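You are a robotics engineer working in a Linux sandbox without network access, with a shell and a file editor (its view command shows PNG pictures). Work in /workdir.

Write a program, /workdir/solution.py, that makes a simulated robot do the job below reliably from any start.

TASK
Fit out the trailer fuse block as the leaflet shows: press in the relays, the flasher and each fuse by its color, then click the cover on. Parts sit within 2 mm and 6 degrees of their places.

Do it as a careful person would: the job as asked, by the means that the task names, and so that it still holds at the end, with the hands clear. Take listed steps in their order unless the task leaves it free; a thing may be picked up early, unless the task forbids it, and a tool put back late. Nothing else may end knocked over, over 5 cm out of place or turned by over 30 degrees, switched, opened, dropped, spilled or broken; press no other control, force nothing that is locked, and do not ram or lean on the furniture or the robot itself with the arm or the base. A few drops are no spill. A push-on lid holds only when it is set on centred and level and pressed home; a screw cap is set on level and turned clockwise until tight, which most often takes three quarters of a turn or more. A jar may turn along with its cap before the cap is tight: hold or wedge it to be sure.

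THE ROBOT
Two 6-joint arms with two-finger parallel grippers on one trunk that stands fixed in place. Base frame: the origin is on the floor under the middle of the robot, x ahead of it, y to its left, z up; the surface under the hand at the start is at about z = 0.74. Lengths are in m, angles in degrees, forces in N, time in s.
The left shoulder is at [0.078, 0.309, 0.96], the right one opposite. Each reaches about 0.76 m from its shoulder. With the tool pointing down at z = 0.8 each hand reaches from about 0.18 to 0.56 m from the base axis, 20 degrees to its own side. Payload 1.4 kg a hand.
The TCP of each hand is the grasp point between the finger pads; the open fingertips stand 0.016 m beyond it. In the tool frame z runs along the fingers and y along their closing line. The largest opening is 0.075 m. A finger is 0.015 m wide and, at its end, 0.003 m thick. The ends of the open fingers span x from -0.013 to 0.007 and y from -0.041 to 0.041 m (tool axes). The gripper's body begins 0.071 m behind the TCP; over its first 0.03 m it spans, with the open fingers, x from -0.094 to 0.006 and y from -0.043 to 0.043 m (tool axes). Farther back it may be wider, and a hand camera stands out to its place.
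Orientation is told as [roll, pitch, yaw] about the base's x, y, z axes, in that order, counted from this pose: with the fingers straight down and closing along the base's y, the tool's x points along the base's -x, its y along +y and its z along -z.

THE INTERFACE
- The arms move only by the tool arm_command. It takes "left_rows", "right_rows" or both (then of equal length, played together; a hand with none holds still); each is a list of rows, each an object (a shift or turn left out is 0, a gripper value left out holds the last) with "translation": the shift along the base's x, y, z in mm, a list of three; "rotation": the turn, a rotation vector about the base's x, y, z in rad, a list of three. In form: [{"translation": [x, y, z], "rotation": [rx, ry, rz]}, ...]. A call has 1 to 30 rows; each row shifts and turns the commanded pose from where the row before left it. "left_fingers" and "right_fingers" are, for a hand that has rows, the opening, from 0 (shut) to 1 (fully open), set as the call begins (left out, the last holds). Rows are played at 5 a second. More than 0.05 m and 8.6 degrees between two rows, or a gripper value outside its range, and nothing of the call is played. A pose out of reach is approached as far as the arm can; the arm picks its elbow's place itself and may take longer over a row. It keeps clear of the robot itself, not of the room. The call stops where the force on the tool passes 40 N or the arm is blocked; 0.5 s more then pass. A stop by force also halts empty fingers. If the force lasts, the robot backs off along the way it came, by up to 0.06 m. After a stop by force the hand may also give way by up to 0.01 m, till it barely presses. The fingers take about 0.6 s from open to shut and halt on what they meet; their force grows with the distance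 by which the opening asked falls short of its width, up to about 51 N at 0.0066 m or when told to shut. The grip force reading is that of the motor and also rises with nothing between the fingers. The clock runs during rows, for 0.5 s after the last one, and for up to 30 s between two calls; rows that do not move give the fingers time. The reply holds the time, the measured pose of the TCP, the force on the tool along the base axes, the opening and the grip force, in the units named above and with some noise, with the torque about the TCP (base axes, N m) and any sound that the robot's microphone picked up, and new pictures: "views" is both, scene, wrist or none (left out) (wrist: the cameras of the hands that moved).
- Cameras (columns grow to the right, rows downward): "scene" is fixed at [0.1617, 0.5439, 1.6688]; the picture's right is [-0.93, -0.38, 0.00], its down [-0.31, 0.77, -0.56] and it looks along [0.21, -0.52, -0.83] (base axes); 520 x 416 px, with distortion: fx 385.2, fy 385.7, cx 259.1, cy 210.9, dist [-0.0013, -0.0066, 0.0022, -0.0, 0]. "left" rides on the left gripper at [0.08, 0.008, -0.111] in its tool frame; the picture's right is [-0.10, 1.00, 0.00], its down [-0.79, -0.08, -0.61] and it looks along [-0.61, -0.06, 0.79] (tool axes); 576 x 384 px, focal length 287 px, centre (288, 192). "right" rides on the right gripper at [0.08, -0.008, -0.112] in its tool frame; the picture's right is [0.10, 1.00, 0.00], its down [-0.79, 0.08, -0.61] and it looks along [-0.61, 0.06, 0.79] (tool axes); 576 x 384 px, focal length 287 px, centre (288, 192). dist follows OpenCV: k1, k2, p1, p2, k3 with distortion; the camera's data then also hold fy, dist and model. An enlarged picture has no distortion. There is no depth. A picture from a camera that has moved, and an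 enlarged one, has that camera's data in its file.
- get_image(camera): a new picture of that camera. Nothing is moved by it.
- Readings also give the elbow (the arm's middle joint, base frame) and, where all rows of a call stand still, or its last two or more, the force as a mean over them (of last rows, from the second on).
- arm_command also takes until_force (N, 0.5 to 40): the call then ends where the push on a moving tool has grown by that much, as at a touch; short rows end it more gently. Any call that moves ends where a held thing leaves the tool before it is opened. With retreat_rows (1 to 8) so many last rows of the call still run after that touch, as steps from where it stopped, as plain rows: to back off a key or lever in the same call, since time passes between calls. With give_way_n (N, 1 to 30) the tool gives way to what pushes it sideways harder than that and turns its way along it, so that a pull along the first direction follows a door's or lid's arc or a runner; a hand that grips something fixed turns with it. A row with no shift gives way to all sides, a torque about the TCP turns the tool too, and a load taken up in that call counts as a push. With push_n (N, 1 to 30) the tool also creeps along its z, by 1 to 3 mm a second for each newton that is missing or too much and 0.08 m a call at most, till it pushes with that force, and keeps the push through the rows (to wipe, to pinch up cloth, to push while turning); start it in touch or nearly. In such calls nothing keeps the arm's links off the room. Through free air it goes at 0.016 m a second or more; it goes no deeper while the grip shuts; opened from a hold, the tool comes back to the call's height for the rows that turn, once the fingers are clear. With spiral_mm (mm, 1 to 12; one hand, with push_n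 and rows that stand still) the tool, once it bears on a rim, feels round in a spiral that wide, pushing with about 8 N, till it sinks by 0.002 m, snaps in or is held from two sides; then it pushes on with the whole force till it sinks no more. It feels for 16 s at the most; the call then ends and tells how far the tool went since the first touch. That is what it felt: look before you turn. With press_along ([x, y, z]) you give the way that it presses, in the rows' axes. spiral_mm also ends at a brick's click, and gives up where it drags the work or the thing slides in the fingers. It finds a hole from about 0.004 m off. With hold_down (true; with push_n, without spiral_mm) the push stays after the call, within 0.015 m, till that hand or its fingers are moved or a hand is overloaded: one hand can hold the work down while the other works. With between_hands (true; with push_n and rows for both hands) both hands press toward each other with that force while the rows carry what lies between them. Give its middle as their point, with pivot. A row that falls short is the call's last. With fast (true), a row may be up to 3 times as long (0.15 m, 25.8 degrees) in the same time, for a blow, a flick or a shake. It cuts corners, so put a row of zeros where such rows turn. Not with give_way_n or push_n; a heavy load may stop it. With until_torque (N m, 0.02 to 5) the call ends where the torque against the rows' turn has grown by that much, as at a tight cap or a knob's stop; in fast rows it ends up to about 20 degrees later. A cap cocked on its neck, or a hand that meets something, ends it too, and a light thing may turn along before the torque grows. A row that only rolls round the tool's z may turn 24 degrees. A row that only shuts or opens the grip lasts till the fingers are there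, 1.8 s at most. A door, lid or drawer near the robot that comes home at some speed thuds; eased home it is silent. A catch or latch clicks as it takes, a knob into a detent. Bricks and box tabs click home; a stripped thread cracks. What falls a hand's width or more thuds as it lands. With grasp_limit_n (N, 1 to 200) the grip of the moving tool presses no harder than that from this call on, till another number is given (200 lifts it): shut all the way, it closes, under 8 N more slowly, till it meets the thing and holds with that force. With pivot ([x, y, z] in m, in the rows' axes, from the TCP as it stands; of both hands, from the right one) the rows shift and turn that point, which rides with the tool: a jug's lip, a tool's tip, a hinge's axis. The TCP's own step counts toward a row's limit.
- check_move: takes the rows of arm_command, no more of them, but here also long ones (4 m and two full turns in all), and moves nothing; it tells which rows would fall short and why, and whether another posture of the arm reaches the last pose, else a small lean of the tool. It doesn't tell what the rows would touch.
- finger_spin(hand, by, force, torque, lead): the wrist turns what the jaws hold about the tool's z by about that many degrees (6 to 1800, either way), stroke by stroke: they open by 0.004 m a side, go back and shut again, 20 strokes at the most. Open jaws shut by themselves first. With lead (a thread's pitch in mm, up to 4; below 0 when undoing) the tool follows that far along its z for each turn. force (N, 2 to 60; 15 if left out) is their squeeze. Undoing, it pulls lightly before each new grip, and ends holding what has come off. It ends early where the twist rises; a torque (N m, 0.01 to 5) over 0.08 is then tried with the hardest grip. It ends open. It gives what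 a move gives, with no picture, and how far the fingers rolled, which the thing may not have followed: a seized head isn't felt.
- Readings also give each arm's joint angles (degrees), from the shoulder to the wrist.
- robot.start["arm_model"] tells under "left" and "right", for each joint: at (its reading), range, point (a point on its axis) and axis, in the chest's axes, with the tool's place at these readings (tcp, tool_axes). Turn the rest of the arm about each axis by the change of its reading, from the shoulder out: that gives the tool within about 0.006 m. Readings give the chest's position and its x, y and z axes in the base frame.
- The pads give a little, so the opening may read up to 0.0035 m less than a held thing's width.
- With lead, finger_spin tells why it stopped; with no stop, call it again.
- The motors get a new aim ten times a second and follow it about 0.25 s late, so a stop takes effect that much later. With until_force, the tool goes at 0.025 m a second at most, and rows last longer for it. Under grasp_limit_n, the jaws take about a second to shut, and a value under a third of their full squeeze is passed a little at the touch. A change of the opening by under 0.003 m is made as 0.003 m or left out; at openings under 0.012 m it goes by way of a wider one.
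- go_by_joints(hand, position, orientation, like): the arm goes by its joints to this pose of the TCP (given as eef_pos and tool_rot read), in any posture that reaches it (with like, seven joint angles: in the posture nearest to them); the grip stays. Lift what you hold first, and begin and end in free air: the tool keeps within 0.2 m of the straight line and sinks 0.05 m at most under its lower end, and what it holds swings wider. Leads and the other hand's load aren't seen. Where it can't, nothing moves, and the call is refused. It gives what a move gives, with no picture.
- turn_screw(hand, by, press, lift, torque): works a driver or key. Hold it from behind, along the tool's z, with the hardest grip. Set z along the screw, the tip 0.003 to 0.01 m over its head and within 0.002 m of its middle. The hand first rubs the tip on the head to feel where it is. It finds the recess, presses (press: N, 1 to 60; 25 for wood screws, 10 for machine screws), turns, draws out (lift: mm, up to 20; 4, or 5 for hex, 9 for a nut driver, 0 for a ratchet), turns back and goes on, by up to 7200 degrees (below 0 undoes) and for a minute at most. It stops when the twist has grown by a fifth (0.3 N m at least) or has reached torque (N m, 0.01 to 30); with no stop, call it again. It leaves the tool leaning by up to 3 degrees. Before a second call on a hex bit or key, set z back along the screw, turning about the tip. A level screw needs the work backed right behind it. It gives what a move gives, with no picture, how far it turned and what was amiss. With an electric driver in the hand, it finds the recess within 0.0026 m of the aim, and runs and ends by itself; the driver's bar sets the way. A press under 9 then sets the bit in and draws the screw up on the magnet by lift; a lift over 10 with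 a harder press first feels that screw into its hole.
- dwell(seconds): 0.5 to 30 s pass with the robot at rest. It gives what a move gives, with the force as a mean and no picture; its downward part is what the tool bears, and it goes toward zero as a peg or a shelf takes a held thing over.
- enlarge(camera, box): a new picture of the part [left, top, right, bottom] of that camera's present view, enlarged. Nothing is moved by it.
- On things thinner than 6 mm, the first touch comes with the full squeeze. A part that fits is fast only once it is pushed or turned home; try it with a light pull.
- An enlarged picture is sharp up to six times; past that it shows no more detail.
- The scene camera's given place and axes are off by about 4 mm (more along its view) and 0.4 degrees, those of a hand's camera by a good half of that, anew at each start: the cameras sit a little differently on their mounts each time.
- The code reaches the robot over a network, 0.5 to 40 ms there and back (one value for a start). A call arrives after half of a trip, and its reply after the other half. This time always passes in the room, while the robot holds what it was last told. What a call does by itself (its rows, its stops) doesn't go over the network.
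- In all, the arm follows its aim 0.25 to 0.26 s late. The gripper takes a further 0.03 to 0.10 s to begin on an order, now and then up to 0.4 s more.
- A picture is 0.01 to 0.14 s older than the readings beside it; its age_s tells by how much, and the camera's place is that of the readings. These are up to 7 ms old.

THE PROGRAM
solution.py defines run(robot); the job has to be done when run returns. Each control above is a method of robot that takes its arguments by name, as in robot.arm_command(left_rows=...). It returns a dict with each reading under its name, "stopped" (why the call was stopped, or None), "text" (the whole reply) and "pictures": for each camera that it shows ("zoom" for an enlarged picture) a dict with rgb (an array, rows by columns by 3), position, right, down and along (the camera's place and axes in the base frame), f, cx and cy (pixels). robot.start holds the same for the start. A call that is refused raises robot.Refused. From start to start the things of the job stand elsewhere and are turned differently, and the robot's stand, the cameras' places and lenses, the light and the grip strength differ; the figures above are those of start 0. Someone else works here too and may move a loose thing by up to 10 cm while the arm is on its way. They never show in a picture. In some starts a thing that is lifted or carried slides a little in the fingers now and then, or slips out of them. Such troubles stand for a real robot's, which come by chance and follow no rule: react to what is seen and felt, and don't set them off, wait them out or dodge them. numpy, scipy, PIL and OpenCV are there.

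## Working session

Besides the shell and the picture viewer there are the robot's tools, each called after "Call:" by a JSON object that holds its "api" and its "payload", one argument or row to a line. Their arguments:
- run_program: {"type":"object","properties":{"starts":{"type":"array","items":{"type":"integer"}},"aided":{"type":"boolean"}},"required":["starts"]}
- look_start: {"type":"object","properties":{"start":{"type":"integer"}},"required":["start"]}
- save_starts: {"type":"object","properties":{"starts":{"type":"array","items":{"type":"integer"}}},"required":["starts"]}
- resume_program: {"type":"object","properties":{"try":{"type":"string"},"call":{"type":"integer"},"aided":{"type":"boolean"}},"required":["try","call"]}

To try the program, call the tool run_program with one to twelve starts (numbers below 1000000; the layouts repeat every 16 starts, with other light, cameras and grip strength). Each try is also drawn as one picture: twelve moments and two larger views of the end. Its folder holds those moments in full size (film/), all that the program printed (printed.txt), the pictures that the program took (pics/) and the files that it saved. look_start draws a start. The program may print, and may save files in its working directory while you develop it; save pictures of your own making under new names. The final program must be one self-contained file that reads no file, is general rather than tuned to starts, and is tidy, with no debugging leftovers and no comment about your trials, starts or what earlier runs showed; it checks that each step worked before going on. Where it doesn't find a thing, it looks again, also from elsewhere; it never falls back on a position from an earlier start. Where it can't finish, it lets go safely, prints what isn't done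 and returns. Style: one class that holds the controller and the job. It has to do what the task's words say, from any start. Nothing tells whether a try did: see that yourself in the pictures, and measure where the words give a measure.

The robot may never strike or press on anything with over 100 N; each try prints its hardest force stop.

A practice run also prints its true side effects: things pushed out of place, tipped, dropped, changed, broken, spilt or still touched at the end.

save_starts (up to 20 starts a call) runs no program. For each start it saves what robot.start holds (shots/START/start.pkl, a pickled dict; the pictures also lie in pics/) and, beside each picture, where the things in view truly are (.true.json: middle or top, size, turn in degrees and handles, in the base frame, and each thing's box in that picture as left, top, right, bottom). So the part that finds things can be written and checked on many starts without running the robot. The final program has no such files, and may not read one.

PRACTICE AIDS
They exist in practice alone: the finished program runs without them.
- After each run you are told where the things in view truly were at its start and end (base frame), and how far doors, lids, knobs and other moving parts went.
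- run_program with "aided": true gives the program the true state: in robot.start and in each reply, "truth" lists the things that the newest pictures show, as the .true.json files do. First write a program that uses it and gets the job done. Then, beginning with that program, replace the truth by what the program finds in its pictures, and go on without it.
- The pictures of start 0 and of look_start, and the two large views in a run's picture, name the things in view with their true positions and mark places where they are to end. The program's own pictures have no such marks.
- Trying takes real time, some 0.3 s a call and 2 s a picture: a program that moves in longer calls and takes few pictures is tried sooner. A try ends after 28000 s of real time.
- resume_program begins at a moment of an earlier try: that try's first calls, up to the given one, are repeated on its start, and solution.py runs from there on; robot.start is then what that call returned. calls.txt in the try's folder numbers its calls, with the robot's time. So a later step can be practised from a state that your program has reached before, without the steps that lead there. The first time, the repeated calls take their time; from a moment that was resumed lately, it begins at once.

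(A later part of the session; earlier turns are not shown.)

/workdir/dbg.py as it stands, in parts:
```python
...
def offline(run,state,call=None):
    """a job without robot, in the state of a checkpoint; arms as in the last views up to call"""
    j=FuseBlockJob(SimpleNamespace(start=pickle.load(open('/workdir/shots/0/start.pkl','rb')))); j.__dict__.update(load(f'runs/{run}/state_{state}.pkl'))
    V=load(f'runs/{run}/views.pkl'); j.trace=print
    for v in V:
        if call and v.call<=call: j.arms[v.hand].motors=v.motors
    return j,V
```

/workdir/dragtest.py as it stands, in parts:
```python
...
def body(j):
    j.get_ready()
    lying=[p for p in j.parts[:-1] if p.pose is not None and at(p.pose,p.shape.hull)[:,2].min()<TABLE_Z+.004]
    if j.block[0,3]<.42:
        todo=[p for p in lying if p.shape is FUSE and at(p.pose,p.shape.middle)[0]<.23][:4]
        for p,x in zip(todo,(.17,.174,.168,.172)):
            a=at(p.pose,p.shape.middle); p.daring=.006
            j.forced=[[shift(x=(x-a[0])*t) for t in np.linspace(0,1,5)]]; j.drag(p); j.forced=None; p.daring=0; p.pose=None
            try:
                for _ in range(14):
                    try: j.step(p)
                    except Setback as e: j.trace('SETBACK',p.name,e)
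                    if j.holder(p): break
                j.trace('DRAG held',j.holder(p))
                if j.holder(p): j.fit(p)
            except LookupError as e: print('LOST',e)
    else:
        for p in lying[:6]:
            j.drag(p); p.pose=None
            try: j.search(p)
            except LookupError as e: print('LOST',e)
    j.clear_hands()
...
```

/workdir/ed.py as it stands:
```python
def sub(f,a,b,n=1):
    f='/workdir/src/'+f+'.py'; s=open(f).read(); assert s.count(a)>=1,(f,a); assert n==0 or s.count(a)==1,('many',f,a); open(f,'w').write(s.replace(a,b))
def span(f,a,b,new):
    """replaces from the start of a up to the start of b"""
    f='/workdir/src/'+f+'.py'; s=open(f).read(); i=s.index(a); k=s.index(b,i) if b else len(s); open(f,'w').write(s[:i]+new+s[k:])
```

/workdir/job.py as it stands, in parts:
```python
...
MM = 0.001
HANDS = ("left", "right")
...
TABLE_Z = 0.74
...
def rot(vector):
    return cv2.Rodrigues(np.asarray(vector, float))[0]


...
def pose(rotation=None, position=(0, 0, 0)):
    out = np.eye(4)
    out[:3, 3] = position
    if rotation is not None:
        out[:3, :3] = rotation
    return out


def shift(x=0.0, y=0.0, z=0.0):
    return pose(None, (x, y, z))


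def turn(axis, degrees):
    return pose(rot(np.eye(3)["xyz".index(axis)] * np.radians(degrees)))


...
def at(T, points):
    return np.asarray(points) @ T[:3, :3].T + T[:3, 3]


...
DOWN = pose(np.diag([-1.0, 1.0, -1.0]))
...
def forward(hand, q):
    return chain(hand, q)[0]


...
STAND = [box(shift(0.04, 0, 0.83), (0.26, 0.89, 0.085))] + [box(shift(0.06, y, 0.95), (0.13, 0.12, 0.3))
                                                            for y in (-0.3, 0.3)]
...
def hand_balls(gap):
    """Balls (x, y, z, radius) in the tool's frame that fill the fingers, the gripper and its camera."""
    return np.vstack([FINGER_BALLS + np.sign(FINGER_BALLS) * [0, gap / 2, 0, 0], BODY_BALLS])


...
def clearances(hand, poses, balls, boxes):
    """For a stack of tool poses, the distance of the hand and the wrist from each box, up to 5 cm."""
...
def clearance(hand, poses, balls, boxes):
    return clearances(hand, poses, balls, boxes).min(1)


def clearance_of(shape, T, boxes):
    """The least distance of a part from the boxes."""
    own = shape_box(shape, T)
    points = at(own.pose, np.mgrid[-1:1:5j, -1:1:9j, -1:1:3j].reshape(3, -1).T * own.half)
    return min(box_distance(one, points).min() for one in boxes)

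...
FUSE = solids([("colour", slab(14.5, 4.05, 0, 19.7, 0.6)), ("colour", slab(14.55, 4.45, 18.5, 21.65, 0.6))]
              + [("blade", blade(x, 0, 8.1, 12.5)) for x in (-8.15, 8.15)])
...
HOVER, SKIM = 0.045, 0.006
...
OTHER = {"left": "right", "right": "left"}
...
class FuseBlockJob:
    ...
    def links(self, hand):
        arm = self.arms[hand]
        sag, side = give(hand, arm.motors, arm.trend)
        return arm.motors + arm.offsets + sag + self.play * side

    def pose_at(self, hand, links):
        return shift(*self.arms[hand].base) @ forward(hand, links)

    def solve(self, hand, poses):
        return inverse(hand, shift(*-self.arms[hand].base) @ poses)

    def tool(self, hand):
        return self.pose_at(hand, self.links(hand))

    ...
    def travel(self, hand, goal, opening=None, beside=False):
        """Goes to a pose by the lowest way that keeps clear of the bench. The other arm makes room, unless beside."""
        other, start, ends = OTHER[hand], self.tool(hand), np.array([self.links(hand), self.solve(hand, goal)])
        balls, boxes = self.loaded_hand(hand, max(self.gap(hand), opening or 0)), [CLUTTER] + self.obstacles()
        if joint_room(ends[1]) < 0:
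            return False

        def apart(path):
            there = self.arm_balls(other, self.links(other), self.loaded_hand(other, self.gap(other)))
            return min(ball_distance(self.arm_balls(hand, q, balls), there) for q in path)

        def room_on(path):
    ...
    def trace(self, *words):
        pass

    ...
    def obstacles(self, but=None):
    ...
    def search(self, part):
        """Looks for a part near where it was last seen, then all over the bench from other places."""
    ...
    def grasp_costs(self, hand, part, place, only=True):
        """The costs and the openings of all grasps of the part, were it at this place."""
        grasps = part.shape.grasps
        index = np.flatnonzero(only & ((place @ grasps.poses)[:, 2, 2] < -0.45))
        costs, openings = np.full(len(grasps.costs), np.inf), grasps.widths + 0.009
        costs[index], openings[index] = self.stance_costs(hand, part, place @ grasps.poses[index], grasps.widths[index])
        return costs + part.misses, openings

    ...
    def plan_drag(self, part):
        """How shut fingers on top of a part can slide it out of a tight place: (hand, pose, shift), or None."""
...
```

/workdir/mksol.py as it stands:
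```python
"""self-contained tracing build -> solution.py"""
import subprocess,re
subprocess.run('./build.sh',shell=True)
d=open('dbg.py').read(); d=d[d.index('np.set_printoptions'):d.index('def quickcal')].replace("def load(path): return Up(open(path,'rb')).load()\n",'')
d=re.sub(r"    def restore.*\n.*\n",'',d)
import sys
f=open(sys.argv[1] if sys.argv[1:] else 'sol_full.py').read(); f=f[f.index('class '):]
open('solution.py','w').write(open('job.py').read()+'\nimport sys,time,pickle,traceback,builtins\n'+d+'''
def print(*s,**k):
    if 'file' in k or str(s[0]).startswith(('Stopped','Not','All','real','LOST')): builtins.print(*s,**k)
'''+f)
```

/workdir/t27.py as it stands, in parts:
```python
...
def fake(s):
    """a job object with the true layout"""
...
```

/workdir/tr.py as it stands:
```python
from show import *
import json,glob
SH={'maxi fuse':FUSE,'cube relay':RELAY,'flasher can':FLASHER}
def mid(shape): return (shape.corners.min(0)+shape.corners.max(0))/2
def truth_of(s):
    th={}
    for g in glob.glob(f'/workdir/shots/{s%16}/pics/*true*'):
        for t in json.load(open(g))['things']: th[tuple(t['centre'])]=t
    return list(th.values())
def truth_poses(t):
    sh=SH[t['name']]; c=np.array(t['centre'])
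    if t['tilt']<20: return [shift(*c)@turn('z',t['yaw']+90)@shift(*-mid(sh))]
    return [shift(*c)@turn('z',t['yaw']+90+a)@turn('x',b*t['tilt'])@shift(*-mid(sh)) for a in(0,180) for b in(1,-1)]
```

```bash
cd /workdir; rm -rf runs/057_*/pics; for s in 190 204; do echo == $s; grep -E "DRAG|drag|press|slid|SETBACK|stopped|plan " runs/057_start$s/trace.txt | cut -c1-150 | uniq -f2 | head -70; done
```

```text
== 190
#99 t140.2 DRAG from red fuse [ 0.226 -0.172  0.744]
#99 t140.2 drag right [236.9, -172.4, 762.1, 43.5, 15.9, 81.3] [-0.056  0.     0.   ]
#104 t149.6   press [0.0013 0.0002 0.0022] [-0.9 -1.8  3.5]
#105 t150.3   press [0.0013 0.0003 0.0014] [-0.1 -0.8  7.5]
#106 t153.2   slid [-0.0611  0.002   0.0025] [ 3.6 -0.2  4.5]
#110 t160.2 DRAG meant [ 0.17  -0.172  0.744]
#117 t166.4 DRAG found red fuse [ 0.163 -0.173  0.744] true ([0.163, -0.164, 0.744], 94.0, 88)
#117 t166.4 plan red fuse inf right 0 [  0. -55.   0.   8.   0.] 0.0179
#117 t166.4 SETBACK red fuse no grasp reaches it
#124 t177.3 DRAG found red fuse [ 0.163 -0.173  0.744] true ([0.163, -0.164, 0.744], 94.0, 88)
#124 t177.3 plan red fuse inf right 0 [  0. -55.   0.   8.   0.] 0.0179
#124 t177.3 DRAG from red fuse [ 0.163 -0.173  0.744]
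#124 t177.3 drag right [175.5, -172.9, 760.2, 51.6, 23.2, 80.6] [0.08 0.   0.  ]
#125 t183.0 stopped right None ["right hand out of reach, approached as far as the arm can: row 5 (row 5: the arm would meet the robot's body; short b
#125 t183.0 DRAG meant [ 0.163 -0.173  0.746]
#125 t183.0 SETBACK red fuse no grasp reaches it
#133 t192.6 DRAG found red fuse [ 0.163 -0.173  0.744] true ([0.163, -0.164, 0.744], 94.0, 88)
#133 t192.6 plan red fuse inf right 0 [  0. -55.   0.   8.   0.] 0.0179
#133 t192.6 DRAG from red fuse [ 0.163 -0.173  0.744]
#133 t192.6 drag right [173.6, -172.7, 762.1, 43.5, 15.9, 81.3] [0.08 0.   0.  ]
#134 t198.7 stopped right None ["right hand out of reach, approached as far as the arm can: row 6 (row 6: the arm would meet the robot's body; short b
#134 t198.7 DRAG meant [ 0.163 -0.173  0.746]
#134 t198.7 SETBACK red fuse no grasp reaches it
#142 t208.8 DRAG found red fuse [ 0.163 -0.173  0.744] true ([0.163, -0.164, 0.744], 94.0, 88)
#142 t208.8 plan red fuse inf right 0 [  0. -55.   0.   8.   0.] 0.0179
#142 t208.8 DRAG from red fuse [ 0.163 -0.173  0.744]
#142 t208.8 drag right [173.5, -173.1, 762.1, 43.5, 15.9, 81.3] [0.08 0.   0.  ]
#143 t215.1 stopped right None ["right hand out of reach, approached as far as the arm can: row 6 (row 6: the arm would meet the robot's body; short b
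#143 t215.1 DRAG meant [ 0.163 -0.173  0.746]
#143 t215.1 SETBACK red fuse no grasp reaches it
#151 t225.1 DRAG found red fuse [ 0.163 -0.172  0.744] true ([0.163, -0.164, 0.744], 94.0, 88)
#151 t225.1 plan red fuse inf right 0 [  0. -55.   0.   8.   0.] 0.0179
#151 t225.1 DRAG from red fuse [ 0.163 -0.172  0.744]
#151 t225.1 drag right [173.7, -172.5, 762.1, 43.5, 15.9, 81.3] [0.08 0.   0.  ]
#152 t231.7 stopped right None ["right hand out of reach, approached as far as the arm can: row 6 (row 6: the arm would meet the robot's body; short b
#152 t231.7 DRAG meant [ 0.163 -0.172  0.746]
#152 t231.7 SETBACK red fuse no grasp reaches it
#160 t241.6 DRAG found red fuse [ 0.163 -0.173  0.744] true ([0.163, -0.164, 0.744], 94.0, 88)
#160 t241.6 plan red fuse inf right 0 [  0. -55.   0.   8.   0.] 0.0179
#160 t241.6 DRAG from red fuse [ 0.163 -0.173  0.744]
#160 t241.6 drag right [173.6, -172.9, 762.1, 43.5, 15.9, 81.3] [0.08 0.   0.  ]
#161 t247.9 stopped right None ["right hand out of reach, approached as far as the arm can: row 6 (row 6: the arm would meet the robot's body; short b
#161 t247.9 DRAG meant [ 0.163 -0.173  0.746]
#161 t247.9 SETBACK red fuse no grasp reaches it
#169 t257.8 DRAG found red fuse [ 0.163 -0.172  0.744] true ([0.163, -0.164, 0.744], 94.0, 88)
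#169 t257.8 plan red fuse inf right 0 [  0. -55.   0.   8.   0.] 0.0179
#169 t257.8 DRAG from red fuse [ 0.163 -0.172  0.744]
#169 t257.8 drag right [173.7, -172.4, 762.1, 43.5, 15.9, 81.3] [0.08 0.   0.  ]
#170 t264.8 stopped right None ["right hand out of reach, approached as far as the arm can: row 6 (row 6: the arm would meet the robot's body; short b
#170 t264.8 DRAG meant [ 0.163 -0.172  0.746]
#170 t264.8 SETBACK red fuse no grasp reaches it
#178 t274.7 DRAG found red fuse [ 0.163 -0.173  0.744] true ([0.163, -0.164, 0.744], 94.0, 88)
#178 t274.7 plan red fuse inf right 0 [  0. -55.   0.   8.   0.] 0.0179
#178 t274.7 DRAG from red fuse [ 0.163 -0.173  0.744]
#178 t274.7 drag right [173.4, -172.9, 762.1, 43.5, 15.9, 81.3] [0.08 0.   0.  ]
#179 t281.3 stopped right None ["right hand out of reach, approached as far as the arm can: row 6 (row 6: the arm would meet the robot's body; short b
#179 t281.3 DRAG meant [ 0.163 -0.173  0.745]
#179 t281.3 SETBACK red fuse no grasp reaches it
#187 t291.4 DRAG found red fuse [ 0.163 -0.173  0.744] true ([0.163, -0.164, 0.744], 94.0, 88)
#187 t291.4 plan red fuse inf right 0 [  0. -55.   0.   8.   0.] 0.0179
#187 t291.4 DRAG from red fuse [ 0.163 -0.173  0.744]
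#187 t291.4 drag right [173.4, -173.1, 762.1, 43.5, 15.9, 81.3] [0.08 0.   0.  ]
#188 t297.5 stopped right None ["right hand out of reach, approached as far as the arm can: row 6 (row 6: the arm would meet the robot's body; short b
#188 t297.5 DRAG meant [ 0.163 -0.173  0.746]
#188 t297.5 SETBACK red fuse no grasp reaches it
#196 t307.5 DRAG found red fuse [ 0.163 -0.173  0.744] true ([0.163, -0.164, 0.744], 94.0, 88)
#196 t307.5 plan red fuse inf right 0 [  0. -55.   0.   8.   0.] 0.0179
#196 t307.5 DRAG from red fuse [ 0.163 -0.173  0.744]
#196 t307.5 drag right [173.4, -172.9, 762.1, 43.5, 15.9, 81.3] [0.08 0.   0.  ]
#197 t313.8 stopped right None ["right hand out of reach, approached as far as the arm can: row 6 (row 6: the arm would meet the robot's body; short b
== 204
#97 t135.2 DRAG from red fuse [ 0.215 -0.053  0.744]
#97 t135.2 drag right [226.3, -57.0, 760.2, 52.8, 13.4, 62.2] [-0.045  0.     0.   ]
#103 t151.0   press [0.0009 0.0025 0.0025] [-0.5 -1.5  2.8]
#104 t151.8   press [0.0016 0.0021 0.0012] [-1.2 -0.6  5.1]
#105 t154.2   slid [-0.0492  0.0051  0.0025] [3.  0.  1.4]
#109 t160.1 DRAG meant [ 0.17  -0.053  0.744]
#116 t167.6 DRAG found red fuse [ 0.163 -0.047  0.744] true ([0.162, -0.058, 0.744], -141.0, 88)
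#116 t167.6 plan red fuse inf right 0 [  0. -55.   0.   8.   0.] 0.0179
#116 t167.6 SETBACK red fuse no grasp reaches it
#123 t178.7 DRAG found red fuse [ 0.163 -0.047  0.744] true ([0.162, -0.058, 0.744], -141.0, 88)
#123 t178.7 plan red fuse inf right 0 [  0. -55.   0.   8.   0.] 0.0179
#123 t178.7 DRAG from red fuse [ 0.163 -0.047  0.744]
#123 t178.7 drag left [173.3, -46.9, 762.1, -43.5, 15.9, -81.3] [0.08 0.   0.  ]
#125 t191.2 stopped left None ["left hand out of reach, approached as far as the arm can: row 19 (row 19: the arm would meet the robot's body; short b
#125 t191.2 DRAG meant [ 0.163 -0.047  0.743]
#125 t191.2 SETBACK red fuse no grasp reaches it
#133 t200.1 DRAG found red fuse [ 0.162 -0.051  0.744] true ([0.162, -0.058, 0.744], -141.0, 88)
#133 t200.1 plan red fuse inf right 0 [  0. -55.   0.   8.   0.] 0.0179
#133 t200.1 DRAG from red fuse [ 0.162 -0.051  0.744]
#133 t200.1 drag left [172.7, -50.9, 762.1, -43.5, 15.9, -81.3] [0.08 0.   0.  ]
#134 t207.7 stopped left None ["left hand out of reach, approached as far as the arm can: row 7 (row 7: the arm would meet the robot's body; short by 
#134 t207.7 DRAG meant [ 0.162 -0.051  0.741]
#134 t207.7 SETBACK red fuse no grasp reaches it
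#142 t214.7 DRAG found red fuse [ 0.162 -0.051  0.744] true ([0.162, -0.058, 0.744], -141.0, 88)
#142 t214.7 plan red fuse inf right 0 [  0. -55.   0.   8.   0.] 0.0179
#142 t214.7 DRAG from red fuse [ 0.162 -0.051  0.744]
#142 t214.7 drag left [172.2, -50.9, 762.1, -43.5, 15.9, -81.3] [0.08 0.   0.  ]
#143 t220.9 stopped left None ["left hand out of reach, approached as far as the arm can: row 7 (row 7: the arm would meet the robot's body; short by 
#143 t220.9 DRAG meant [ 0.162 -0.051  0.741]
#143 t220.9 SETBACK red fuse no grasp reaches it
#151 t228.5 DRAG found red fuse [ 0.162 -0.051  0.744] true ([0.162, -0.058, 0.744], -141.0, 88)
#151 t228.5 plan red fuse inf right 0 [  0. -55.   0.   8.   0.] 0.0179
#151 t228.5 DRAG from red fuse [ 0.162 -0.051  0.744]
#151 t228.5 drag right [172.3, -50.8, 762.1, 43.5, 15.9, 81.3] [0.08 0.   0.  ]
#154 t242.6 stopped right None ["right hand out of reach, approached as far as the arm can: row 20 (row 20: the arm would meet the robot's body; short
#154 t242.6 DRAG meant [ 0.162 -0.051  0.741]
#154 t242.6 SETBACK red fuse no grasp reaches it
#162 t253.8 DRAG found red fuse [ 0.163 -0.047  0.744] true ([0.162, -0.058, 0.744], -141.0, 88)
#162 t253.8 plan red fuse inf right 0 [  0. -55.   0.   8.   0.] 0.0179
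#162 t253.8 DRAG from red fuse [ 0.163 -0.047  0.744]
#162 t253.8 drag right [173.1, -47.4, 762.1, 43.5, 15.9, 81.3] [0.08 0.   0.  ]
#163 t260.5 stopped right None ["right hand out of reach, approached as far as the arm can: row 7 (row 7: the arm would meet the robot's body; short b
#163 t260.5 DRAG meant [ 0.163 -0.047  0.743]
#163 t260.5 SETBACK red fuse no grasp reaches it
#171 t270.4 DRAG found red fuse [ 0.163 -0.047  0.744] true ([0.162, -0.058, 0.744], -141.0, 88)
#171 t270.4 plan red fuse inf right 0 [  0. -55.   0.   8.   0.] 0.0179
#171 t270.4 DRAG from red fuse [ 0.163 -0.047  0.744]
#171 t270.4 drag right [173.3, -47.2, 762.1, 43.5, 15.9, 81.3] [0.08 0.   0.  ]
#172 t277.1 stopped right None ["right hand out of reach, approached as far as the arm can: row 7 (row 7: the arm would meet the robot's body; short b
#172 t277.1 DRAG meant [ 0.163 -0.047  0.743]
#172 t277.1 SETBACK red fuse no grasp reaches it
#180 t287.1 DRAG found red fuse [ 0.163 -0.047  0.744] true ([0.162, -0.058, 0.744], -141.0, 88)
#180 t287.1 plan red fuse inf right 0 [  0. -55.   0.   8.   0.] 0.0179
#180 t287.1 DRAG from red fuse [ 0.163 -0.047  0.744]
#180 t287.1 drag right [173.4, -46.8, 762.1, 43.5, 15.9, 81.3] [0.08 0.   0.  ]
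#181 t293.9 stopped right None ["right hand out of reach, approached as far as the arm can: row 7 (row 7: the arm would meet the robot's body; short b
#181 t293.9 DRAG meant [ 0.163 -0.047  0.743]
#181 t293.9 SETBACK red fuse no grasp reaches it
#189 t303.8 DRAG found red fuse [ 0.163 -0.047  0.744] true ([0.162, -0.058, 0.744], -141.0, 88)
#189 t303.8 plan red fuse inf right 0 [  0. -55.   0.   8.   0.] 0.0179
#189 t303.8 DRAG from red fuse [ 0.163 -0.047  0.744]
#189 t303.8 drag right [173.4, -47.3, 762.1, 43.5, 15.9, 81.3] [0.08 0.   0.  ]
#190 t311.0 stopped right None ["right hand out of reach, approached as far as the arm can: row 7 (row 7: the arm would meet the robot's body; short b
#190 t311.0 DRAG meant [ 0.163 -0.047  0.742]
#190 t311.0 SETBACK red fuse no grasp reaches it
#198 t320.9 DRAG found red fuse [ 0.163 -0.047  0.744] true ([0.162, -0.058, 0.744], -141.0, 88)
#198 t320.9 plan red fuse inf right 0 [  0. -55.   0.   8.   0.] 0.0179
#198 t320.9 DRAG from red fuse [ 0.163 -0.047  0.744]
#198 t320.9 drag right [173.0, -47.5, 762.1, 43.5, 15.9, 81.3] [0.08 0.   0.  ]
#199 t327.4 stopped right None ["right hand out of reach, approached as far as the arm can: row 7 (row 7: the arm would meet the robot's body; short b
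```

```bash
cd /workdir && for s in 197; do echo == $s; grep -E "DRAG|drag|press|slid|SETBACK|stopped|plan " runs/057_start$s/trace.txt | cut -c1-150 | head -44; done
```

```text
== 197
#105 t168.7 DRAG from left relay [0.587 0.119 0.754]
#105 t168.7 drag left [578.9, 116.1, 783.0, -18.1, -10.5, 59.4] [-0.03   0.017  0.   ]
#110 t177.1   press [-0.003   0.0014 -0.0012] [-0.5  0.5  2.1]
#111 t178.0   press [ 0.002  -0.0003 -0.0012] [-3.3  2.1  1.1]
#112 t180.1   slid [-0.024   0.0127 -0.0007] [ 4. -1.  1.]
#116 t185.9 DRAG meant [0.557 0.136 0.754]
#125 t199.1 DRAG found left relay [0.564 0.131 0.754] true ([0.561, 0.122, 0.754], -156.0, 90)
#125 t199.1 DRAG from right relay [0.471 0.235 0.754]
#125 t199.1 drag left [472.3, 235.2, 784.8, 0.0, -15.0, 0.0] [-0.03   0.017  0.   ]
#129 t208.8   press [-0.0034  0.0018 -0.0013] [ 0.3 -0.1  6.1]
#130 t209.7   press [ 0.0021  0.0005 -0.001 ] [-3.8  0.5  1.9]
#131 t211.6   slid [-0.0202  0.0136 -0.0004] [ 3.5 -1.3  2.1]
#135 t216.7 DRAG meant [0.441 0.253 0.754]
#142 t226.4 DRAG found right relay [0.45  0.248 0.754] true ([0.448, 0.24, 0.754], -164.0, 90)
#142 t226.4 DRAG from flasher [0.524 0.03  0.755]
#142 t226.4 drag left [523.2, 35.6, 785.9, -17.1, -18.1, 17.1] [0.    0.035 0.   ]
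#146 t234.3   press [-0.0036  0.0013 -0.0011] [1.  0.5 1.2]
#147 t235.1   press [-0.0006 -0.0003 -0.0009] [-4.   2.8  1.6]
#148 t237.3   slid [-0.0042  0.0363 -0.014 ] [ 3.7 -1.5 -0.4]
#152 t243.1 DRAG meant [0.524 0.065 0.755]
#163 t255.4 DRAG found flasher [0.526 0.041 0.755] true ([0.535, 0.035, 0.755], 86.0, 91)
#163 t255.4 DRAG from red fuse [ 0.381 -0.114  0.744]
#163 t255.4 drag left [378.1, -114.4, 765.4, -5.8, -19.5, -97.8] [-0.035  0.     0.   ]
#168 t268.3   press [-0.0015  0.0019 -0.0004] [0.4 0.3 1.8]
#169 t269.2   press [ 0.0014 -0.0027 -0.0002] [-2.8  4.2  2.8]
#170 t271.2   slid [-0.0254 -0.0029  0.0009] [ 3.9 -2.1  0.4]
#174 t278.3 DRAG meant [ 0.346 -0.114  0.744]
#183 t291.2 DRAG found red fuse [ 0.352 -0.112  0.744] true ([0.355, -0.11, 0.744], 73.0, 88)
#183 t291.2 DRAG from green fuse [0.367 0.236 0.744]
#183 t291.2 drag left [363.6, 230.1, 764.9, 0.0, 0.0, 60.0] [-0.017  0.03   0.   ]
#190 t301.2   press [-0.0034  0.0004 -0.0001] [ 0.9 -0.4 -0.5]
#191 t301.9   press [-0.0014  0.0003 -0.0023] [0.2 0.5 3.8]
#192 t304.1   slid [-0.0116  0.0256 -0.0017] [ 2.3 -1.   1.4]
#196 t309.9 DRAG meant [0.349 0.266 0.744]
#203 t319.8 DRAG found green fuse [0.356 0.256 0.744] true ([0.355, 0.247, 0.744], -142.0, 88)
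#203 t319.8 DRAG from yellow fuse [0.28  0.109 0.744]
#203 t319.8 drag left [281.6, 114.9, 764.9, -0.0, -0.0, -100.0] [-0.    -0.035  0.   ]
#208 t330.3   press [-0.0006  0.0018  0.0003] [-0.3 -0.2  2. ]
#209 t331.1   press [ 0.0014  0.0008 -0.0016] [-1.7  2.   6.3]
#210 t333.1 stopped left None ['left hand out of reach, approached as far as the arm can: row 7 (row 7: the arm would meet the other arm; short by 0.0
#210 t333.1   slid [ 0.0011 -0.0204 -0.0014] [0.1 2.8 3.1]
#212 t334.6 stopped left None ['left hand out of reach, approached as far as the arm can: row 1 (row 1: the arm would meet the other arm; short by 0.0
#216 t341.0 DRAG meant [0.28  0.074 0.744]
#223 t347.9 DRAG found yellow fuse [0.281 0.09  0.744] true ([0.29, 0.087, 0.744], 0.0, 88)
```

```bash
cd /workdir && grep -E "DRAG found|DRAG held|drag |slid \[|stopped|LOST" runs/057_start204/trace.txt | cut -d' ' -f3- | sed 's/hand out of reach, approached as far as the arm can//; s/(row.*would/would/' | cut -c1-120 | awk '{k=substr($0,1,16); c[k]++; if (c[k]<=3) print}' | head -40; grep -E "travel|stopped|drag" runs/057_start190/trace.txt | sed -n '/drag/,$p' | sed 's/hand out of reach, approached as far as the arm can//' | cut -c1-170 | sed -n 1,16p; cat runs/057_start204/printed.txt | tail -5
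```

```text
drag right [226.3, -57.0, 760.2, 52.8, 13.4, 62.2] [-0.045  0.     0.   ]
  slid [-0.0492  0.0051  0.0025] [3.  0.  1.4]
DRAG found red fuse [ 0.163 -0.047  0.744] true ([0.162, -0.058, 0.744], -141.0, 88)
DRAG found red fuse [ 0.163 -0.047  0.744] true ([0.162, -0.058, 0.744], -141.0, 88)
drag left [173.3, -46.9, 762.1, -43.5, 15.9, -81.3] [0.08 0.   0.  ]
stopped left None ["left : row 19 would meet the robot's body; short by 0.004 m and 1.0 degrees)"]
DRAG found red fuse [ 0.162 -0.051  0.744] true ([0.162, -0.058, 0.744], -141.0, 88)
drag left [172.7, -50.9, 762.1, -43.5, 15.9, -81.3] [0.08 0.   0.  ]
stopped left None ["left : row 7 would meet the robot's body; short by 0.002 m and 6.0 degrees)"]
drag left [172.2, -50.9, 762.1, -43.5, 15.9, -81.3] [0.08 0.   0.  ]
stopped left None ["left : row 7 would meet the robot's body; short by 0.002 m and 6.0 degrees)"]
drag right [172.3, -50.8, 762.1, 43.5, 15.9, 81.3] [0.08 0.   0.  ]
stopped right None ["right : row 20 would meet the robot's body; short by 0.014 m and 4.0 degrees)"]
drag right [173.1, -47.4, 762.1, 43.5, 15.9, 81.3] [0.08 0.   0.  ]
stopped right None ["right : row 7 would meet the robot's body; short by 0.003 m and 5.0 degrees)"]
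drag right [173.3, -47.2, 762.1, 43.5, 15.9, 81.3] [0.08 0.   0.  ]
stopped right None ["right : row 7 would meet the robot's body; short by 0.004 m and 6.0 degrees)"]
drag right [173.4, -46.8, 762.1, 43.5, 15.9, 81.3] [0.08 0.   0.  ]
DRAG held None
drag left [206.9, 247.7, 762.1, -43.5, 15.9, -81.3] [-0.022  0.     0.   ]
  slid [-0.0268  0.0006 -0.0026] [2.2 1.1 0.8]
DRAG found green fuse [0.169 0.248 0.744] true ([0.173, 0.249, 0.744], 85.0, 88)
DRAG found green fuse [0.169 0.249 0.744] true ([0.173, 0.249, 0.744], 85.0, 88)
drag left [179.5, 248.7, 762.1, -43.5, 15.9, -81.3] [0.048 0.027 0.   ]
DRAG found green fuse [0.169 0.248 0.744] true ([0.173, 0.249, 0.744], 85.0, 88)
drag left [179.6, 248.5, 762.1, -43.5, 15.9, -81.3] [0.048 0.027 0.   ]
drag left [176.3, 256.3, 762.8, -24.9, 20.9, -78.0] [ 0.048 -0.028  0.   ]
drag left [175.8, 256.2, 762.8, -24.9, 20.9, -78.0] [ 0.048 -0.028  0.   ]
drag left [176.2, 256.3, 762.8, -24.9, 20.9, -78.0] [ 0.048 -0.028  0.   ]
drag left [176.1, 256.3, 762.8, -24.9, 20.9, -78.0] [ 0.048 -0.028  0.   ]
drag left [176.1, 256.5, 762.8, -24.9, 20.9, -78.0] [ 0.048 -0.028  0.   ]
drag left [175.7, 256.1, 762.8, -24.9, 20.9, -78.0] [ 0.048 -0.028  0.   ]
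drag left [175.8, 256.1, 762.8, -24.9, 20.9, -78.0] [ 0.048 -0.028  0.   ]
drag left [176.0, 256.5, 762.8, -24.9, 20.9, -78.0] [ 0.048 -0.028  0.   ]
drag left [175.9, 256.4, 762.8, -24.9, 20.9, -78.0] [ 0.048 -0.028  0.   ]
drag left [176.0, 256.3, 762.8, -24.9, 20.9, -78.0] [ 0.048 -0.028  0.   ]
drag left [176.1, 256.3, 762.8, -24.9, 20.9, -78.0] [ 0.048 -0.028  0.   ]
DRAG held None
drag right [198.0, 66.6, 762.1, 43.5, 15.9, 81.3] [-0.02  0.    0.  ]
  slid [-0.0211  0.0032  0.0045] [3.3 1.1 3.2]
#99 t140.2 drag right [236.9, -172.4, 762.1, 43.5, 15.9, 81.3] [-0.056  0.     0.   ]
#99 t140.2 travel right [ 0.264 -0.186  0.801] ways 1 rows 11 needed -0.018 True
#109 t156.2 travel right [ 0.29 -0.3   0.95] ways 1 rows 14 needed 0.009 True
#110 t160.2 travel right [ 0.25 -0.3   0.93] ways 1 rows 2 needed 0.022 True
#112 t161.6 travel right [ 0.3  -0.2   0.93] ways 1 rows 4 needed 0.022 True
#114 t163.7 travel right [ 0.212 -0.178  0.843] ways 1 rows 4 needed 0.022 True
#117 t166.4 travel right [ 0.25 -0.2   0.93] ways 1 rows 3 needed 0.022 True
#119 t170.9 travel right [ 0.25 -0.2   0.93] ways 1 rows 7 needed 0.022 True
#121 t173.7 travel right [ 0.215 -0.167  0.843] ways 1 rows 9 needed 0.022 True
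#124 t177.3 drag right [175.5, -172.9, 760.2, 51.6, 23.2, 80.6] [0.08 0.   0.  ]
#124 t177.3 travel right [ 0.208 -0.186  0.794] ways 1 rows 12 needed -0.028 True
#125 t183.0 stopped right None ["right : row 5 (row 5: the arm would meet the robot's body; short by 0.004 m and 7.0 degrees)"]
#125 t183.0 travel right [ 0.25 -0.2   0.93] ways 1 rows 7 needed 0.003 True
#128 t186.3 travel right [ 0.25 -0.2   0.93] ways 1 rows 7 needed 0.022 True
#130 t188.9 travel right [ 0.215 -0.167  0.843] ways 1 rows 9 needed 0.022 True
#133 t192.6 drag right [173.6, -172.7, 762.1, 43.5, 15.9, 81.3] [0.08 0.   0.  ]
real 1240 s
```

```bash
cd /workdir && grep -n -A3 "drag left \[179.5\|drag left \[176.3" runs/057_start204/trace.txt | cut -c1-140; grep -E "drag |slid \[|stopped|DRAG (found|held)|plan " runs/057_start204/trace.txt | sed -n '/drag right .198.0/,$p' | cut -d' ' -f3- | sed 's/hand out of reach, approached as far as the arm can//; s/(row.*would/would/' | cut -c1-120 | awk '{k=substr($0,1,16); c[k]++; if (c[k]<=3) print}' | head -24; grep -E "drag |slid \[|stopped|DRAG (found|held)|plan " runs/057_start190/trace.txt | sed -n '/DRAG held/,$p' | cut -d' ' -f3- | cut -c1-120| head -12
```

```text
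306:#326 t515.9 drag left [179.5, 248.7, 762.1, -43.5, 15.9, -81.3] [0.048 0.027 0.   ]
307-#326 t515.9 travel left [0.206 0.263 0.801] ways 1 rows 15 needed -0.018 True
308-#327 t521.6 stopped left None ["left hand out of reach, approached as far as the arm can: row 7 (row 7: the arm would meet the robot's b
309-#327 t521.6 DRAG meant [0.169 0.249 0.741]
--
330:#344 t543.0 drag left [176.3, 256.3, 762.8, -24.9, 20.9, -78.0] [ 0.048 -0.028  0.   ]
331-#344 t543.0 travel left [0.198 0.26  0.808] ways 1 rows 13 needed -0.016 True
332-#345 t549.0 stopped left None ["left hand out of reach, approached as far as the arm can: row 8 (row 8: the arm would meet the robot's b
333-#345 t549.0 DRAG meant [0.17  0.249 0.741]
--
711:#640 t977.4 drag left [176.3, 175.2, 762.1, -43.5, 15.9, -81.3] [0.035 0.    0.   ]
712-#640 t977.4 travel left [0.203 0.189 0.801] ways 1 rows 15 needed -0.018 True
713-#641 t984.8 stopped left None ["left hand out of reach, approached as far as the arm can: row 7 (row 7: the arm would meet the robot's b
714-#641 t984.8 DRAG meant [0.166 0.175 0.741]
drag right [198.0, 66.6, 762.1, 43.5, 15.9, 81.3] [-0.02  0.    0.  ]
  slid [-0.0211  0.0032  0.0045] [3.3 1.1 3.2]
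DRAG found purple fuse [0.163 0.065 0.744] true ([0.173, 0.057, 0.744], -35.0, 88)
plan purple fuse inf right 0 [  0. -55.   0.   8.   0.] 0.0179
DRAG found purple fuse [0.164 0.064 0.744] true ([0.173, 0.057, 0.744], -35.0, 88)
plan purple fuse inf right 0 [  0. -55.   0.   8.   0.] 0.0179
drag left [174.7, 64.3, 762.1, -43.5, 15.9, -81.3] [0.035 0.    0.   ]
stopped left None ["left : row 8 would meet the robot's body; short by 0.003 m and 7.0 degrees)"]
DRAG found purple fuse [0.164 0.065 0.744] true ([0.173, 0.057, 0.744], -35.0, 88)
plan purple fuse inf right 0 [  0. -55.   0.   8.   0.] 0.0179
drag left [174.0, 64.8, 762.1, -43.5, 15.9, -81.3] [0.035 0.    0.   ]
stopped left None ["left : row 8 would meet the robot's body; short by 0.003 m and 7.0 degrees)"]
drag left [173.8, 65.2, 762.1, -43.5, 15.9, -81.3] [0.03  0.017 0.   ]
stopped left None ["left : row 8 would meet the robot's body; short by 0.003 m and 6.0 degrees)"]
drag left [174.3, 64.9, 762.1, -43.5, 15.9, -81.3] [0.035 0.    0.   ]
drag right [175.5, 61.9, 760.4, 61.6, 11.0, 85.9] [0.035 0.    0.   ]
  slid [0.0325 0.0003 0.0032] [-2.6 -1.4  3.2]
DRAG held left
drag left [202.5, 174.6, 762.1, -43.5, 15.9, -81.3] [-0.02  0.    0.  ]
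  slid [-0.0248  0.0004 -0.002 ] [2.8 0.9 1.7]
DRAG found orange fuse [0.166 0.176 0.744] true ([0.166, 0.175, 0.744], 126.0, 88)
plan orange fuse inf right 0 [  0. -55.   0.   8.   0.] 0.0179
DRAG found orange fuse [0.166 0.175 0.744] true ([0.166, 0.175, 0.744], 126.0, 88)
plan orange fuse inf right 0 [  0. -55.   0.   8.   0.] 0.0179
DRAG held None
drag right [211.7, 177.7, 760.2, 52.8, 13.4, 62.2] [-0.026  0.     0.   ]
  slid [-0.0217  0.0073  0.0084] [3.8 1.8 4.1]
DRAG found green fuse [0.173 0.187 0.744] true ([0.181, 0.181, 0.744], -109.0, 88)
plan green fuse inf right 0 [  0. -55.   0.   8.   0.] 0.0179
DRAG found green fuse [0.173 0.187 0.744] true ([0.181, 0.181, 0.744], -109.0, 88)
plan green fuse inf right 0 [  0. -55.   0.   8.   0.] 0.0179
drag left [183.6, 187.1, 762.1, -43.5, 15.9, -81.3] [0.08 0.   0.  ]
stopped left None ["left hand out of reach, approached as far as the arm can: row 12 (row 12: the arm would meet the rob
DRAG found green fuse [0.173 0.187 0.744] true ([0.181, 0.181, 0.744], -109.0, 88)
plan green fuse inf right 0 [  0. -55.   0.   8.   0.] 0.0179
drag left [183.7, 187.4, 762.1, -43.5, 15.9, -81.3] [0.08 0.   0.  ]
```

```bash
cd /workdir && export OMP_NUM_THREADS=1; cat > t75.py <<'E'
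"""stand clearance on refused travels"""
from dbg import *
import re
for run,call in (('057_start190',133),('057_start204',133),('057_start204',326),('057_start204',344),('057_start204',640)):
    j,V=offline(run,'end',call)
    L=[l for l in open(f'runs/{run}/trace.txt') if l.startswith(f'#{call} ') and ' drag ' in l][0]
    hand=L.split()[3]; g=eval(re.search(r'\[.*?\]',L).group())
    T=pose(rot(np.radians(g[3:])),np.array(g[:3])*MM)@DOWN
    if len(sys.argv)>1: T=pose(Rotation.from_euler('xyz',g[3:],degrees=True).as_matrix(),np.array(g[:3])*MM)@DOWN
    for p in j.parts: p.pose=None
    j.readings[hand+'_finger_gap']=.075; j.trace=lambda *w: print(*w) if w[0]=='travel' else None
    def send(h,aims,opening=None,**k):
        P=np.array([forward(h,a) for a in aims]); Q=np.array([j.pose_at(h,a+j.arms[h].offsets) for a in aims])
        for gap in (.075,0): print('  read',gap,(clearances(h,P,hand_balls(gap),STAND).min(1)*1000).round().astype(int))
        return True
    j.send=send; j.travel(hand,shift(z=SKIM)@T@shift(z=-HOVER),0)
E
grep -n "def mm" -A4 job.py | head -6; python3 t75.py e
```

```text
79:def mm(T):  # trace
80-    return (untwist(T) * np.r_[[1000] * 3, [57.3] * 3]).round(1).tolist()  # trace
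81-
82-
83-DOWN = pose(np.diag([-1.0, 1.0, -1.0]))
travel right [ 0.206 -0.169  0.799] ways 1 rows 9 needed -0.022 True
  read 0.075 [ 16  10   5   1  -3  -5  -7  -8  -9  -9 -10 -10]
  read 0 [30 27 25 24 22 21 19 18 17 17 17 17]
travel left [0.211 0.245 0.799] ways 1 rows 13 needed -0.022 True
  read 0.075 [31 30 25 20 15 12  9  7  5  4  3  3  3  3  3  3]
  read 0 [34 32 30 29 28 27 27 27 27 28 28 28 28 29 29 29]
travel left [0.198 0.246 0.807] ways 1 rows 12 needed -0.017 True
travel right [ 0.24 -0.46  0.96] ways 1 rows 14 needed 0.022 True
  read 0.075 [50 50 50 50 50 50 50 50 50 50 50 50 50 46 45 45 45]
  read 0 [50 50 50 50 50 50 50 50 50 50 50 50 50 46 45 45 45]
  read 0.075 [37 33 26 19 14  9  4  1 -1 -3 -4 -5 -7 -9 -9]
  read 0 [39 36 33 31 29 28 28 27 27 28 28 28 25 24 24]
travel left [0.208 0.171 0.799] ways 1 rows 13 needed -0.022 True
  read 0.075 [26 25 20 15 11  7  5  2  1  0 -1 -1 -1 -1 -1 -1]
  read 0 [29 27 25 24 24 23 23 23 24 24 24 25 25 25 25 25]
```

```bash
cd /workdir && export OMP_NUM_THREADS=1; python3 - <<'E'
from ed import *
sub('m_core','''        other, start, ends = OTHER[hand], self.tool(hand), np.array([self.links(hand), self.solve(hand, goal)])
''','''        if (opening is not None and opening < self.gap(hand) - 0.005
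                and clearance(hand, goal[None], hand_balls(self.gap(hand)), STAND)[0] < 0.03):
            self.send(hand, [self.arms[hand].motors] * 2, opening)      # the robot reckons with the present opening
        other, start, ends = OTHER[hand], self.tool(hand), np.array([self.links(hand), self.solve(hand, goal)])
''')
E
sed -i 's/(.17,.174,.168,.172)/(.176,.18,.174,.178)/; s/for _ in range(14)/for _ in range(8)/' dragtest.py; python3 mksol.py dragtest.py
```

```text
(no output)
```

Call:
{"api": "run_program", "payload": {
  "starts": [190,204],
  "aided": true
}}

```text
start 190: the program ran to its end; ended at 462 s after 345 calls; force stops 0; side effects: none; picture: runs/058_start190/film.png
truly, at the start (base frame, m): maxi fuse middle [0.265, -0.009, 0.763], turned -90.0 degrees; maxi fuse middle [0.206, 0.176, 0.744], turned -109.0 degrees; maxi fuse middle [0.226, -0.164, 0.744], turned 97.0 degrees; maxi fuse middle [0.424, 0.169, 0.744], turned 18.0 degrees; maxi fuse middle [0.331, 0.065, 0.744], turned -126.0 degrees; maxi fuse middle [0.265, -0.047, 0.763], turned -90.0 degrees; cube relay middle [0.362, 0.212, 0.754], turned -179.0 degrees; cube relay middle [0.493, 0.043, 0.754], turned -48.0 degrees; flasher can middle [0.275, -0.318, 0.755], turned 141.0 degrees; fuse cover middle [0.31, -0.485, 0.776], turned 77.0 degrees; fuse leaflet middle [0.647, 0.0, 0.873], turned -92.0 degrees; motor leaflet middle [0.616, -0.45, 0.873], turned 90.0 degrees
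truly, at the end (base frame, m): maxi fuse middle [0.265, -0.009, 0.763], turned -90.0 degrees; maxi fuse middle [0.377, -0.179, 0.781], turned 90.0 degrees; maxi fuse middle [0.377, -0.213, 0.781], turned 90.0 degrees; maxi fuse middle [0.331, 0.065, 0.744], turned -126.0 degrees; maxi fuse middle [0.265, -0.047, 0.763], turned -90.0 degrees; cube relay middle [0.362, 0.212, 0.754], turned -179.0 degrees; cube relay middle [0.493, 0.043, 0.754], turned -48.0 degrees; flasher can middle [0.275, -0.318, 0.755], turned 141.0 degrees; fuse cover middle [0.31, -0.485, 0.776], turned 77.0 degrees; motor leaflet middle [0.616, -0.45, 0.873], turned 90.0 degrees
real 568 s

start 204: the program ran to its end; ended at 617 s after 506 calls; force stops 0; side effects: none; picture: runs/058_start204/film.png
truly, at the start (base frame, m): maxi fuse middle [0.265, 0.091, 0.763], turned -90.0 degrees; maxi fuse middle [0.199, 0.248, 0.744], turned 85.0 degrees; maxi fuse middle [0.213, -0.059, 0.744], turned -142.0 degrees; maxi fuse middle [0.191, 0.175, 0.744], turned 125.0 degrees; maxi fuse middle [0.268, 0.32, 0.744], turned 34.0 degrees; maxi fuse middle [0.196, 0.059, 0.744], turned -35.0 degrees; cube relay middle [0.326, 0.291, 0.754], turned -120.0 degrees; cube relay middle [0.345, 0.187, 0.758], turned 138.0 degrees; flasher can middle [0.309, -0.008, 0.755], turned 86.0 degrees; fuse cover middle [0.437, -0.429, 0.776], turned -96.0 degrees; fuse leaflet middle [0.659, 0.11, 0.873], turned -93.0 degrees
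truly, at the end (base frame, m): maxi fuse middle [0.265, 0.091, 0.763], turned -90.0 degrees; maxi fuse middle [0.377, -0.079, 0.781], turned 90.0 degrees; maxi fuse middle [0.377, -0.113, 0.781], turned 90.0 degrees; maxi fuse middle [0.191, 0.175, 0.744], turned 125.0 degrees; maxi fuse middle [0.268, 0.32, 0.744], turned 34.0 degrees; maxi fuse middle [0.377, -0.215, 0.781], turned 90.0 degrees; cube relay middle [0.326, 0.291, 0.754], turned -120.0 degrees; cube relay middle [0.345, 0.187, 0.758], turned 138.0 degrees; flasher can middle [0.309, -0.008, 0.755], turned 86.0 degrees; fuse cover middle [0.437, -0.429, 0.776], turned -96.0 degrees; motor leaflet middle [0.616, -0.35, 0.873], turned 90.0 degrees; fuse leaflet middle [0.659, 0.11, 0.873], turned -93.0 degrees
real 708 s
```

```bash
cd /workdir && rm -rf runs/058_*/pics; for s in 190 204; do echo == $s; grep -E "DRAG (found|held)|drag |slid \[|SETBACK|stopped" runs/058_start$s/trace.txt | cut -d' ' -f3- | sed 's/hand out of reach, approached as far as the arm can//; s/(row.*would/would/' | cut -c1-110 | head -50; done
```

```text
== 190
drag right [237.3, -172.0, 762.1, 43.5, 15.9, 81.3] [-0.051  0.     0.   ]
  slid [-0.0569  0.002   0.0027] [3.4 0.2 4.6]
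DRAG found red fuse [ 0.166 -0.173  0.744] true ([0.166, -0.164, 0.744], 93.0, 88)
SETBACK red fuse no grasp reaches it
DRAG found red fuse [ 0.166 -0.172  0.744] true ([0.166, -0.164, 0.744], 93.0, 88)
drag right [176.9, -172.3, 762.1, 43.5, 15.9, 81.3] [0.08 0.   0.  ]
  slid [ 0.0689 -0.0022  0.0022] [-2.   0.1  2.3]
SETBACK red fuse no grasp reaches it
DRAG found red fuse [ 0.232 -0.173  0.744] true ([0.231, -0.166, 0.744], 92.0, 88)
DRAG held left
drag left [209.7, 181.2, 762.1, -43.5, 15.9, -81.3] [-0.019  0.     0.   ]
  slid [-0.0221 -0.0004 -0.0043] [1.9 0.2 0.5]
DRAG found green fuse [0.177 0.183 0.744] true ([0.184, 0.178, 0.744], -108.0, 88)
SETBACK green fuse no grasp reaches it
DRAG found green fuse [0.176 0.183 0.744] true ([0.184, 0.178, 0.744], -108.0, 88)
drag left [186.9, 183.3, 762.1, -43.5, 15.9, -81.3] [0.08 0.   0.  ]
  slid [ 0.0794  0.0014 -0.0074] [-2.6  0.4  0.5]
SETBACK green fuse no grasp reaches it
DRAG found green fuse [0.198 0.185 0.744] true ([0.207, 0.178, 0.744], -106.0, 88)
DRAG held left
== 204
drag right [224.5, -52.4, 762.1, 43.5, 15.9, 81.3] [-0.038  0.     0.   ]
  slid [-0.0423  0.0026  0.0022] [3.6 0.  3.4]
DRAG found red fuse [ 0.169 -0.048  0.744] true ([0.167, -0.059, 0.744], -142.0, 88)
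SETBACK red fuse no grasp reaches it
DRAG found red fuse [ 0.169 -0.048  0.744] true ([0.167, -0.059, 0.744], -142.0, 88)
drag left [179.2, -48.0, 762.1, -43.5, 15.9, -81.3] [0.08 0.   0.  ]
  slid [0.077  0.0011 0.0001] [-4.   1.8  2. ]
SETBACK red fuse no grasp reaches it
DRAG found red fuse [ 0.24  -0.046  0.744] true ([0.239, -0.053, 0.744], -136.0, 88)
stopped left None ["left : row 1 would meet the robot's body; short by 0.009 m and 1.0 degrees)"]
SETBACK red fuse the grasp missed
stopped left None ["left : row 1 would meet the robot's body; short by 0.007 m and 0.0 degrees)"]
SETBACK red fuse the grasp missed
stopped left None ["left : row 1 would meet the robot's body; short by 0.011 m and 1.0 degrees)"]
SETBACK red fuse the grasp missed
DRAG held right
drag left [203.8, 247.2, 763.6, -35.3, 8.7, -81.5] [-0.016  0.     0.   ]
  slid [-0.0167 -0.0015 -0.006 ] [ 1.7  0.2 -1.1]
DRAG found green fuse [0.208 0.316 0.744] true ([0.213, 0.316, 0.744], 85.0, 88)
DRAG held left
drag right [197.7, 66.3, 762.1, 43.5, 15.9, 81.3] [-0.013  0.     0.   ]
  slid [-0.0144  0.0038  0.0044] [3.8 2.1 2.2]
DRAG found purple fuse [0.174 0.069 0.744] true ([0.181, 0.059, 0.744], -35.0, 88)
SETBACK purple fuse no grasp reaches it
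DRAG found purple fuse [0.173 0.069 0.744] true ([0.181, 0.059, 0.744], -35.0, 88)
drag left [180.2, 77.2, 762.8, -24.9, 20.9, -78.0] [0.03  0.017 0.   ]
  slid [ 0.0265  0.0175 -0.0007] [-3.1  0.9  2.7]
SETBACK purple fuse no grasp reaches it
DRAG found purple fuse [0.201 0.082 0.744] true ([0.209, 0.075, 0.744], -35.0, 88)
DRAG held left
```

```bash
cd /workdir && export OMP_NUM_THREADS=1; cat > t76.py <<'E'
"""random 10 cm moves: is there a grasp or a drag?"""
from t27 import *
import time
rng=np.random.default_rng(int(sys.argv[1])); n=bad=dr=0
for L in map(int,sys.argv[2:]):
    j=fake(L); th=truth_of(L)
    for p in j.parts:
        was=p.pose
        if at(was,p.shape.hull)[:,2].min()>TABLE_Z+.004: continue
        for _ in range(10 if p.shape is not FUSE else 4):
            T=shift(*at(turn('z',rng.uniform(0,360)),[rng.uniform(.05,.1),0,0]))@p.all[rng.integers(len(p.all))]
            m=at(T,p.shape.middle)
            if clearance_of(p.shape,T,j.obstacles(but=p))<.004 or at(T,p.shape.hull)[:,0].min()<j.block[0,3]-.245: continue
            p.pose=T; n+=1
            for p.daring in (0,.002):
                ok=min(j.grasp_costs(h,p,T)[0].min() for h in HANDS)<np.inf
                if ok: break
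            if not ok:
                for p.daring in (.002,.008):
                    r=j.plan_drag(p)
                    if r: break
                g=min(j.grasp_costs(h,p,T)[0].min() for h in HANDS)<np.inf
                dr+=1; bad+=r is None and not g
                print(L,p.name,m.round(3),'rel',(m-j.block[:3,3])[:2].round(3),'drag' if r else 'NODRAG',p.daring,g,flush=True)
            p.daring=0
        p.pose=was
print(n,dr,bad)
E
(timeout 560 python3 t76.py 1 0 1 2 3 4 5 6 7 > o1.txt &  timeout 560 python3 t76.py 2 8 9 10 11 12 13 14 15 > o2.txt; wait); cat o1.txt o2.txt | cut -c1-100
```

```text
190 0 0
170 0 0
```

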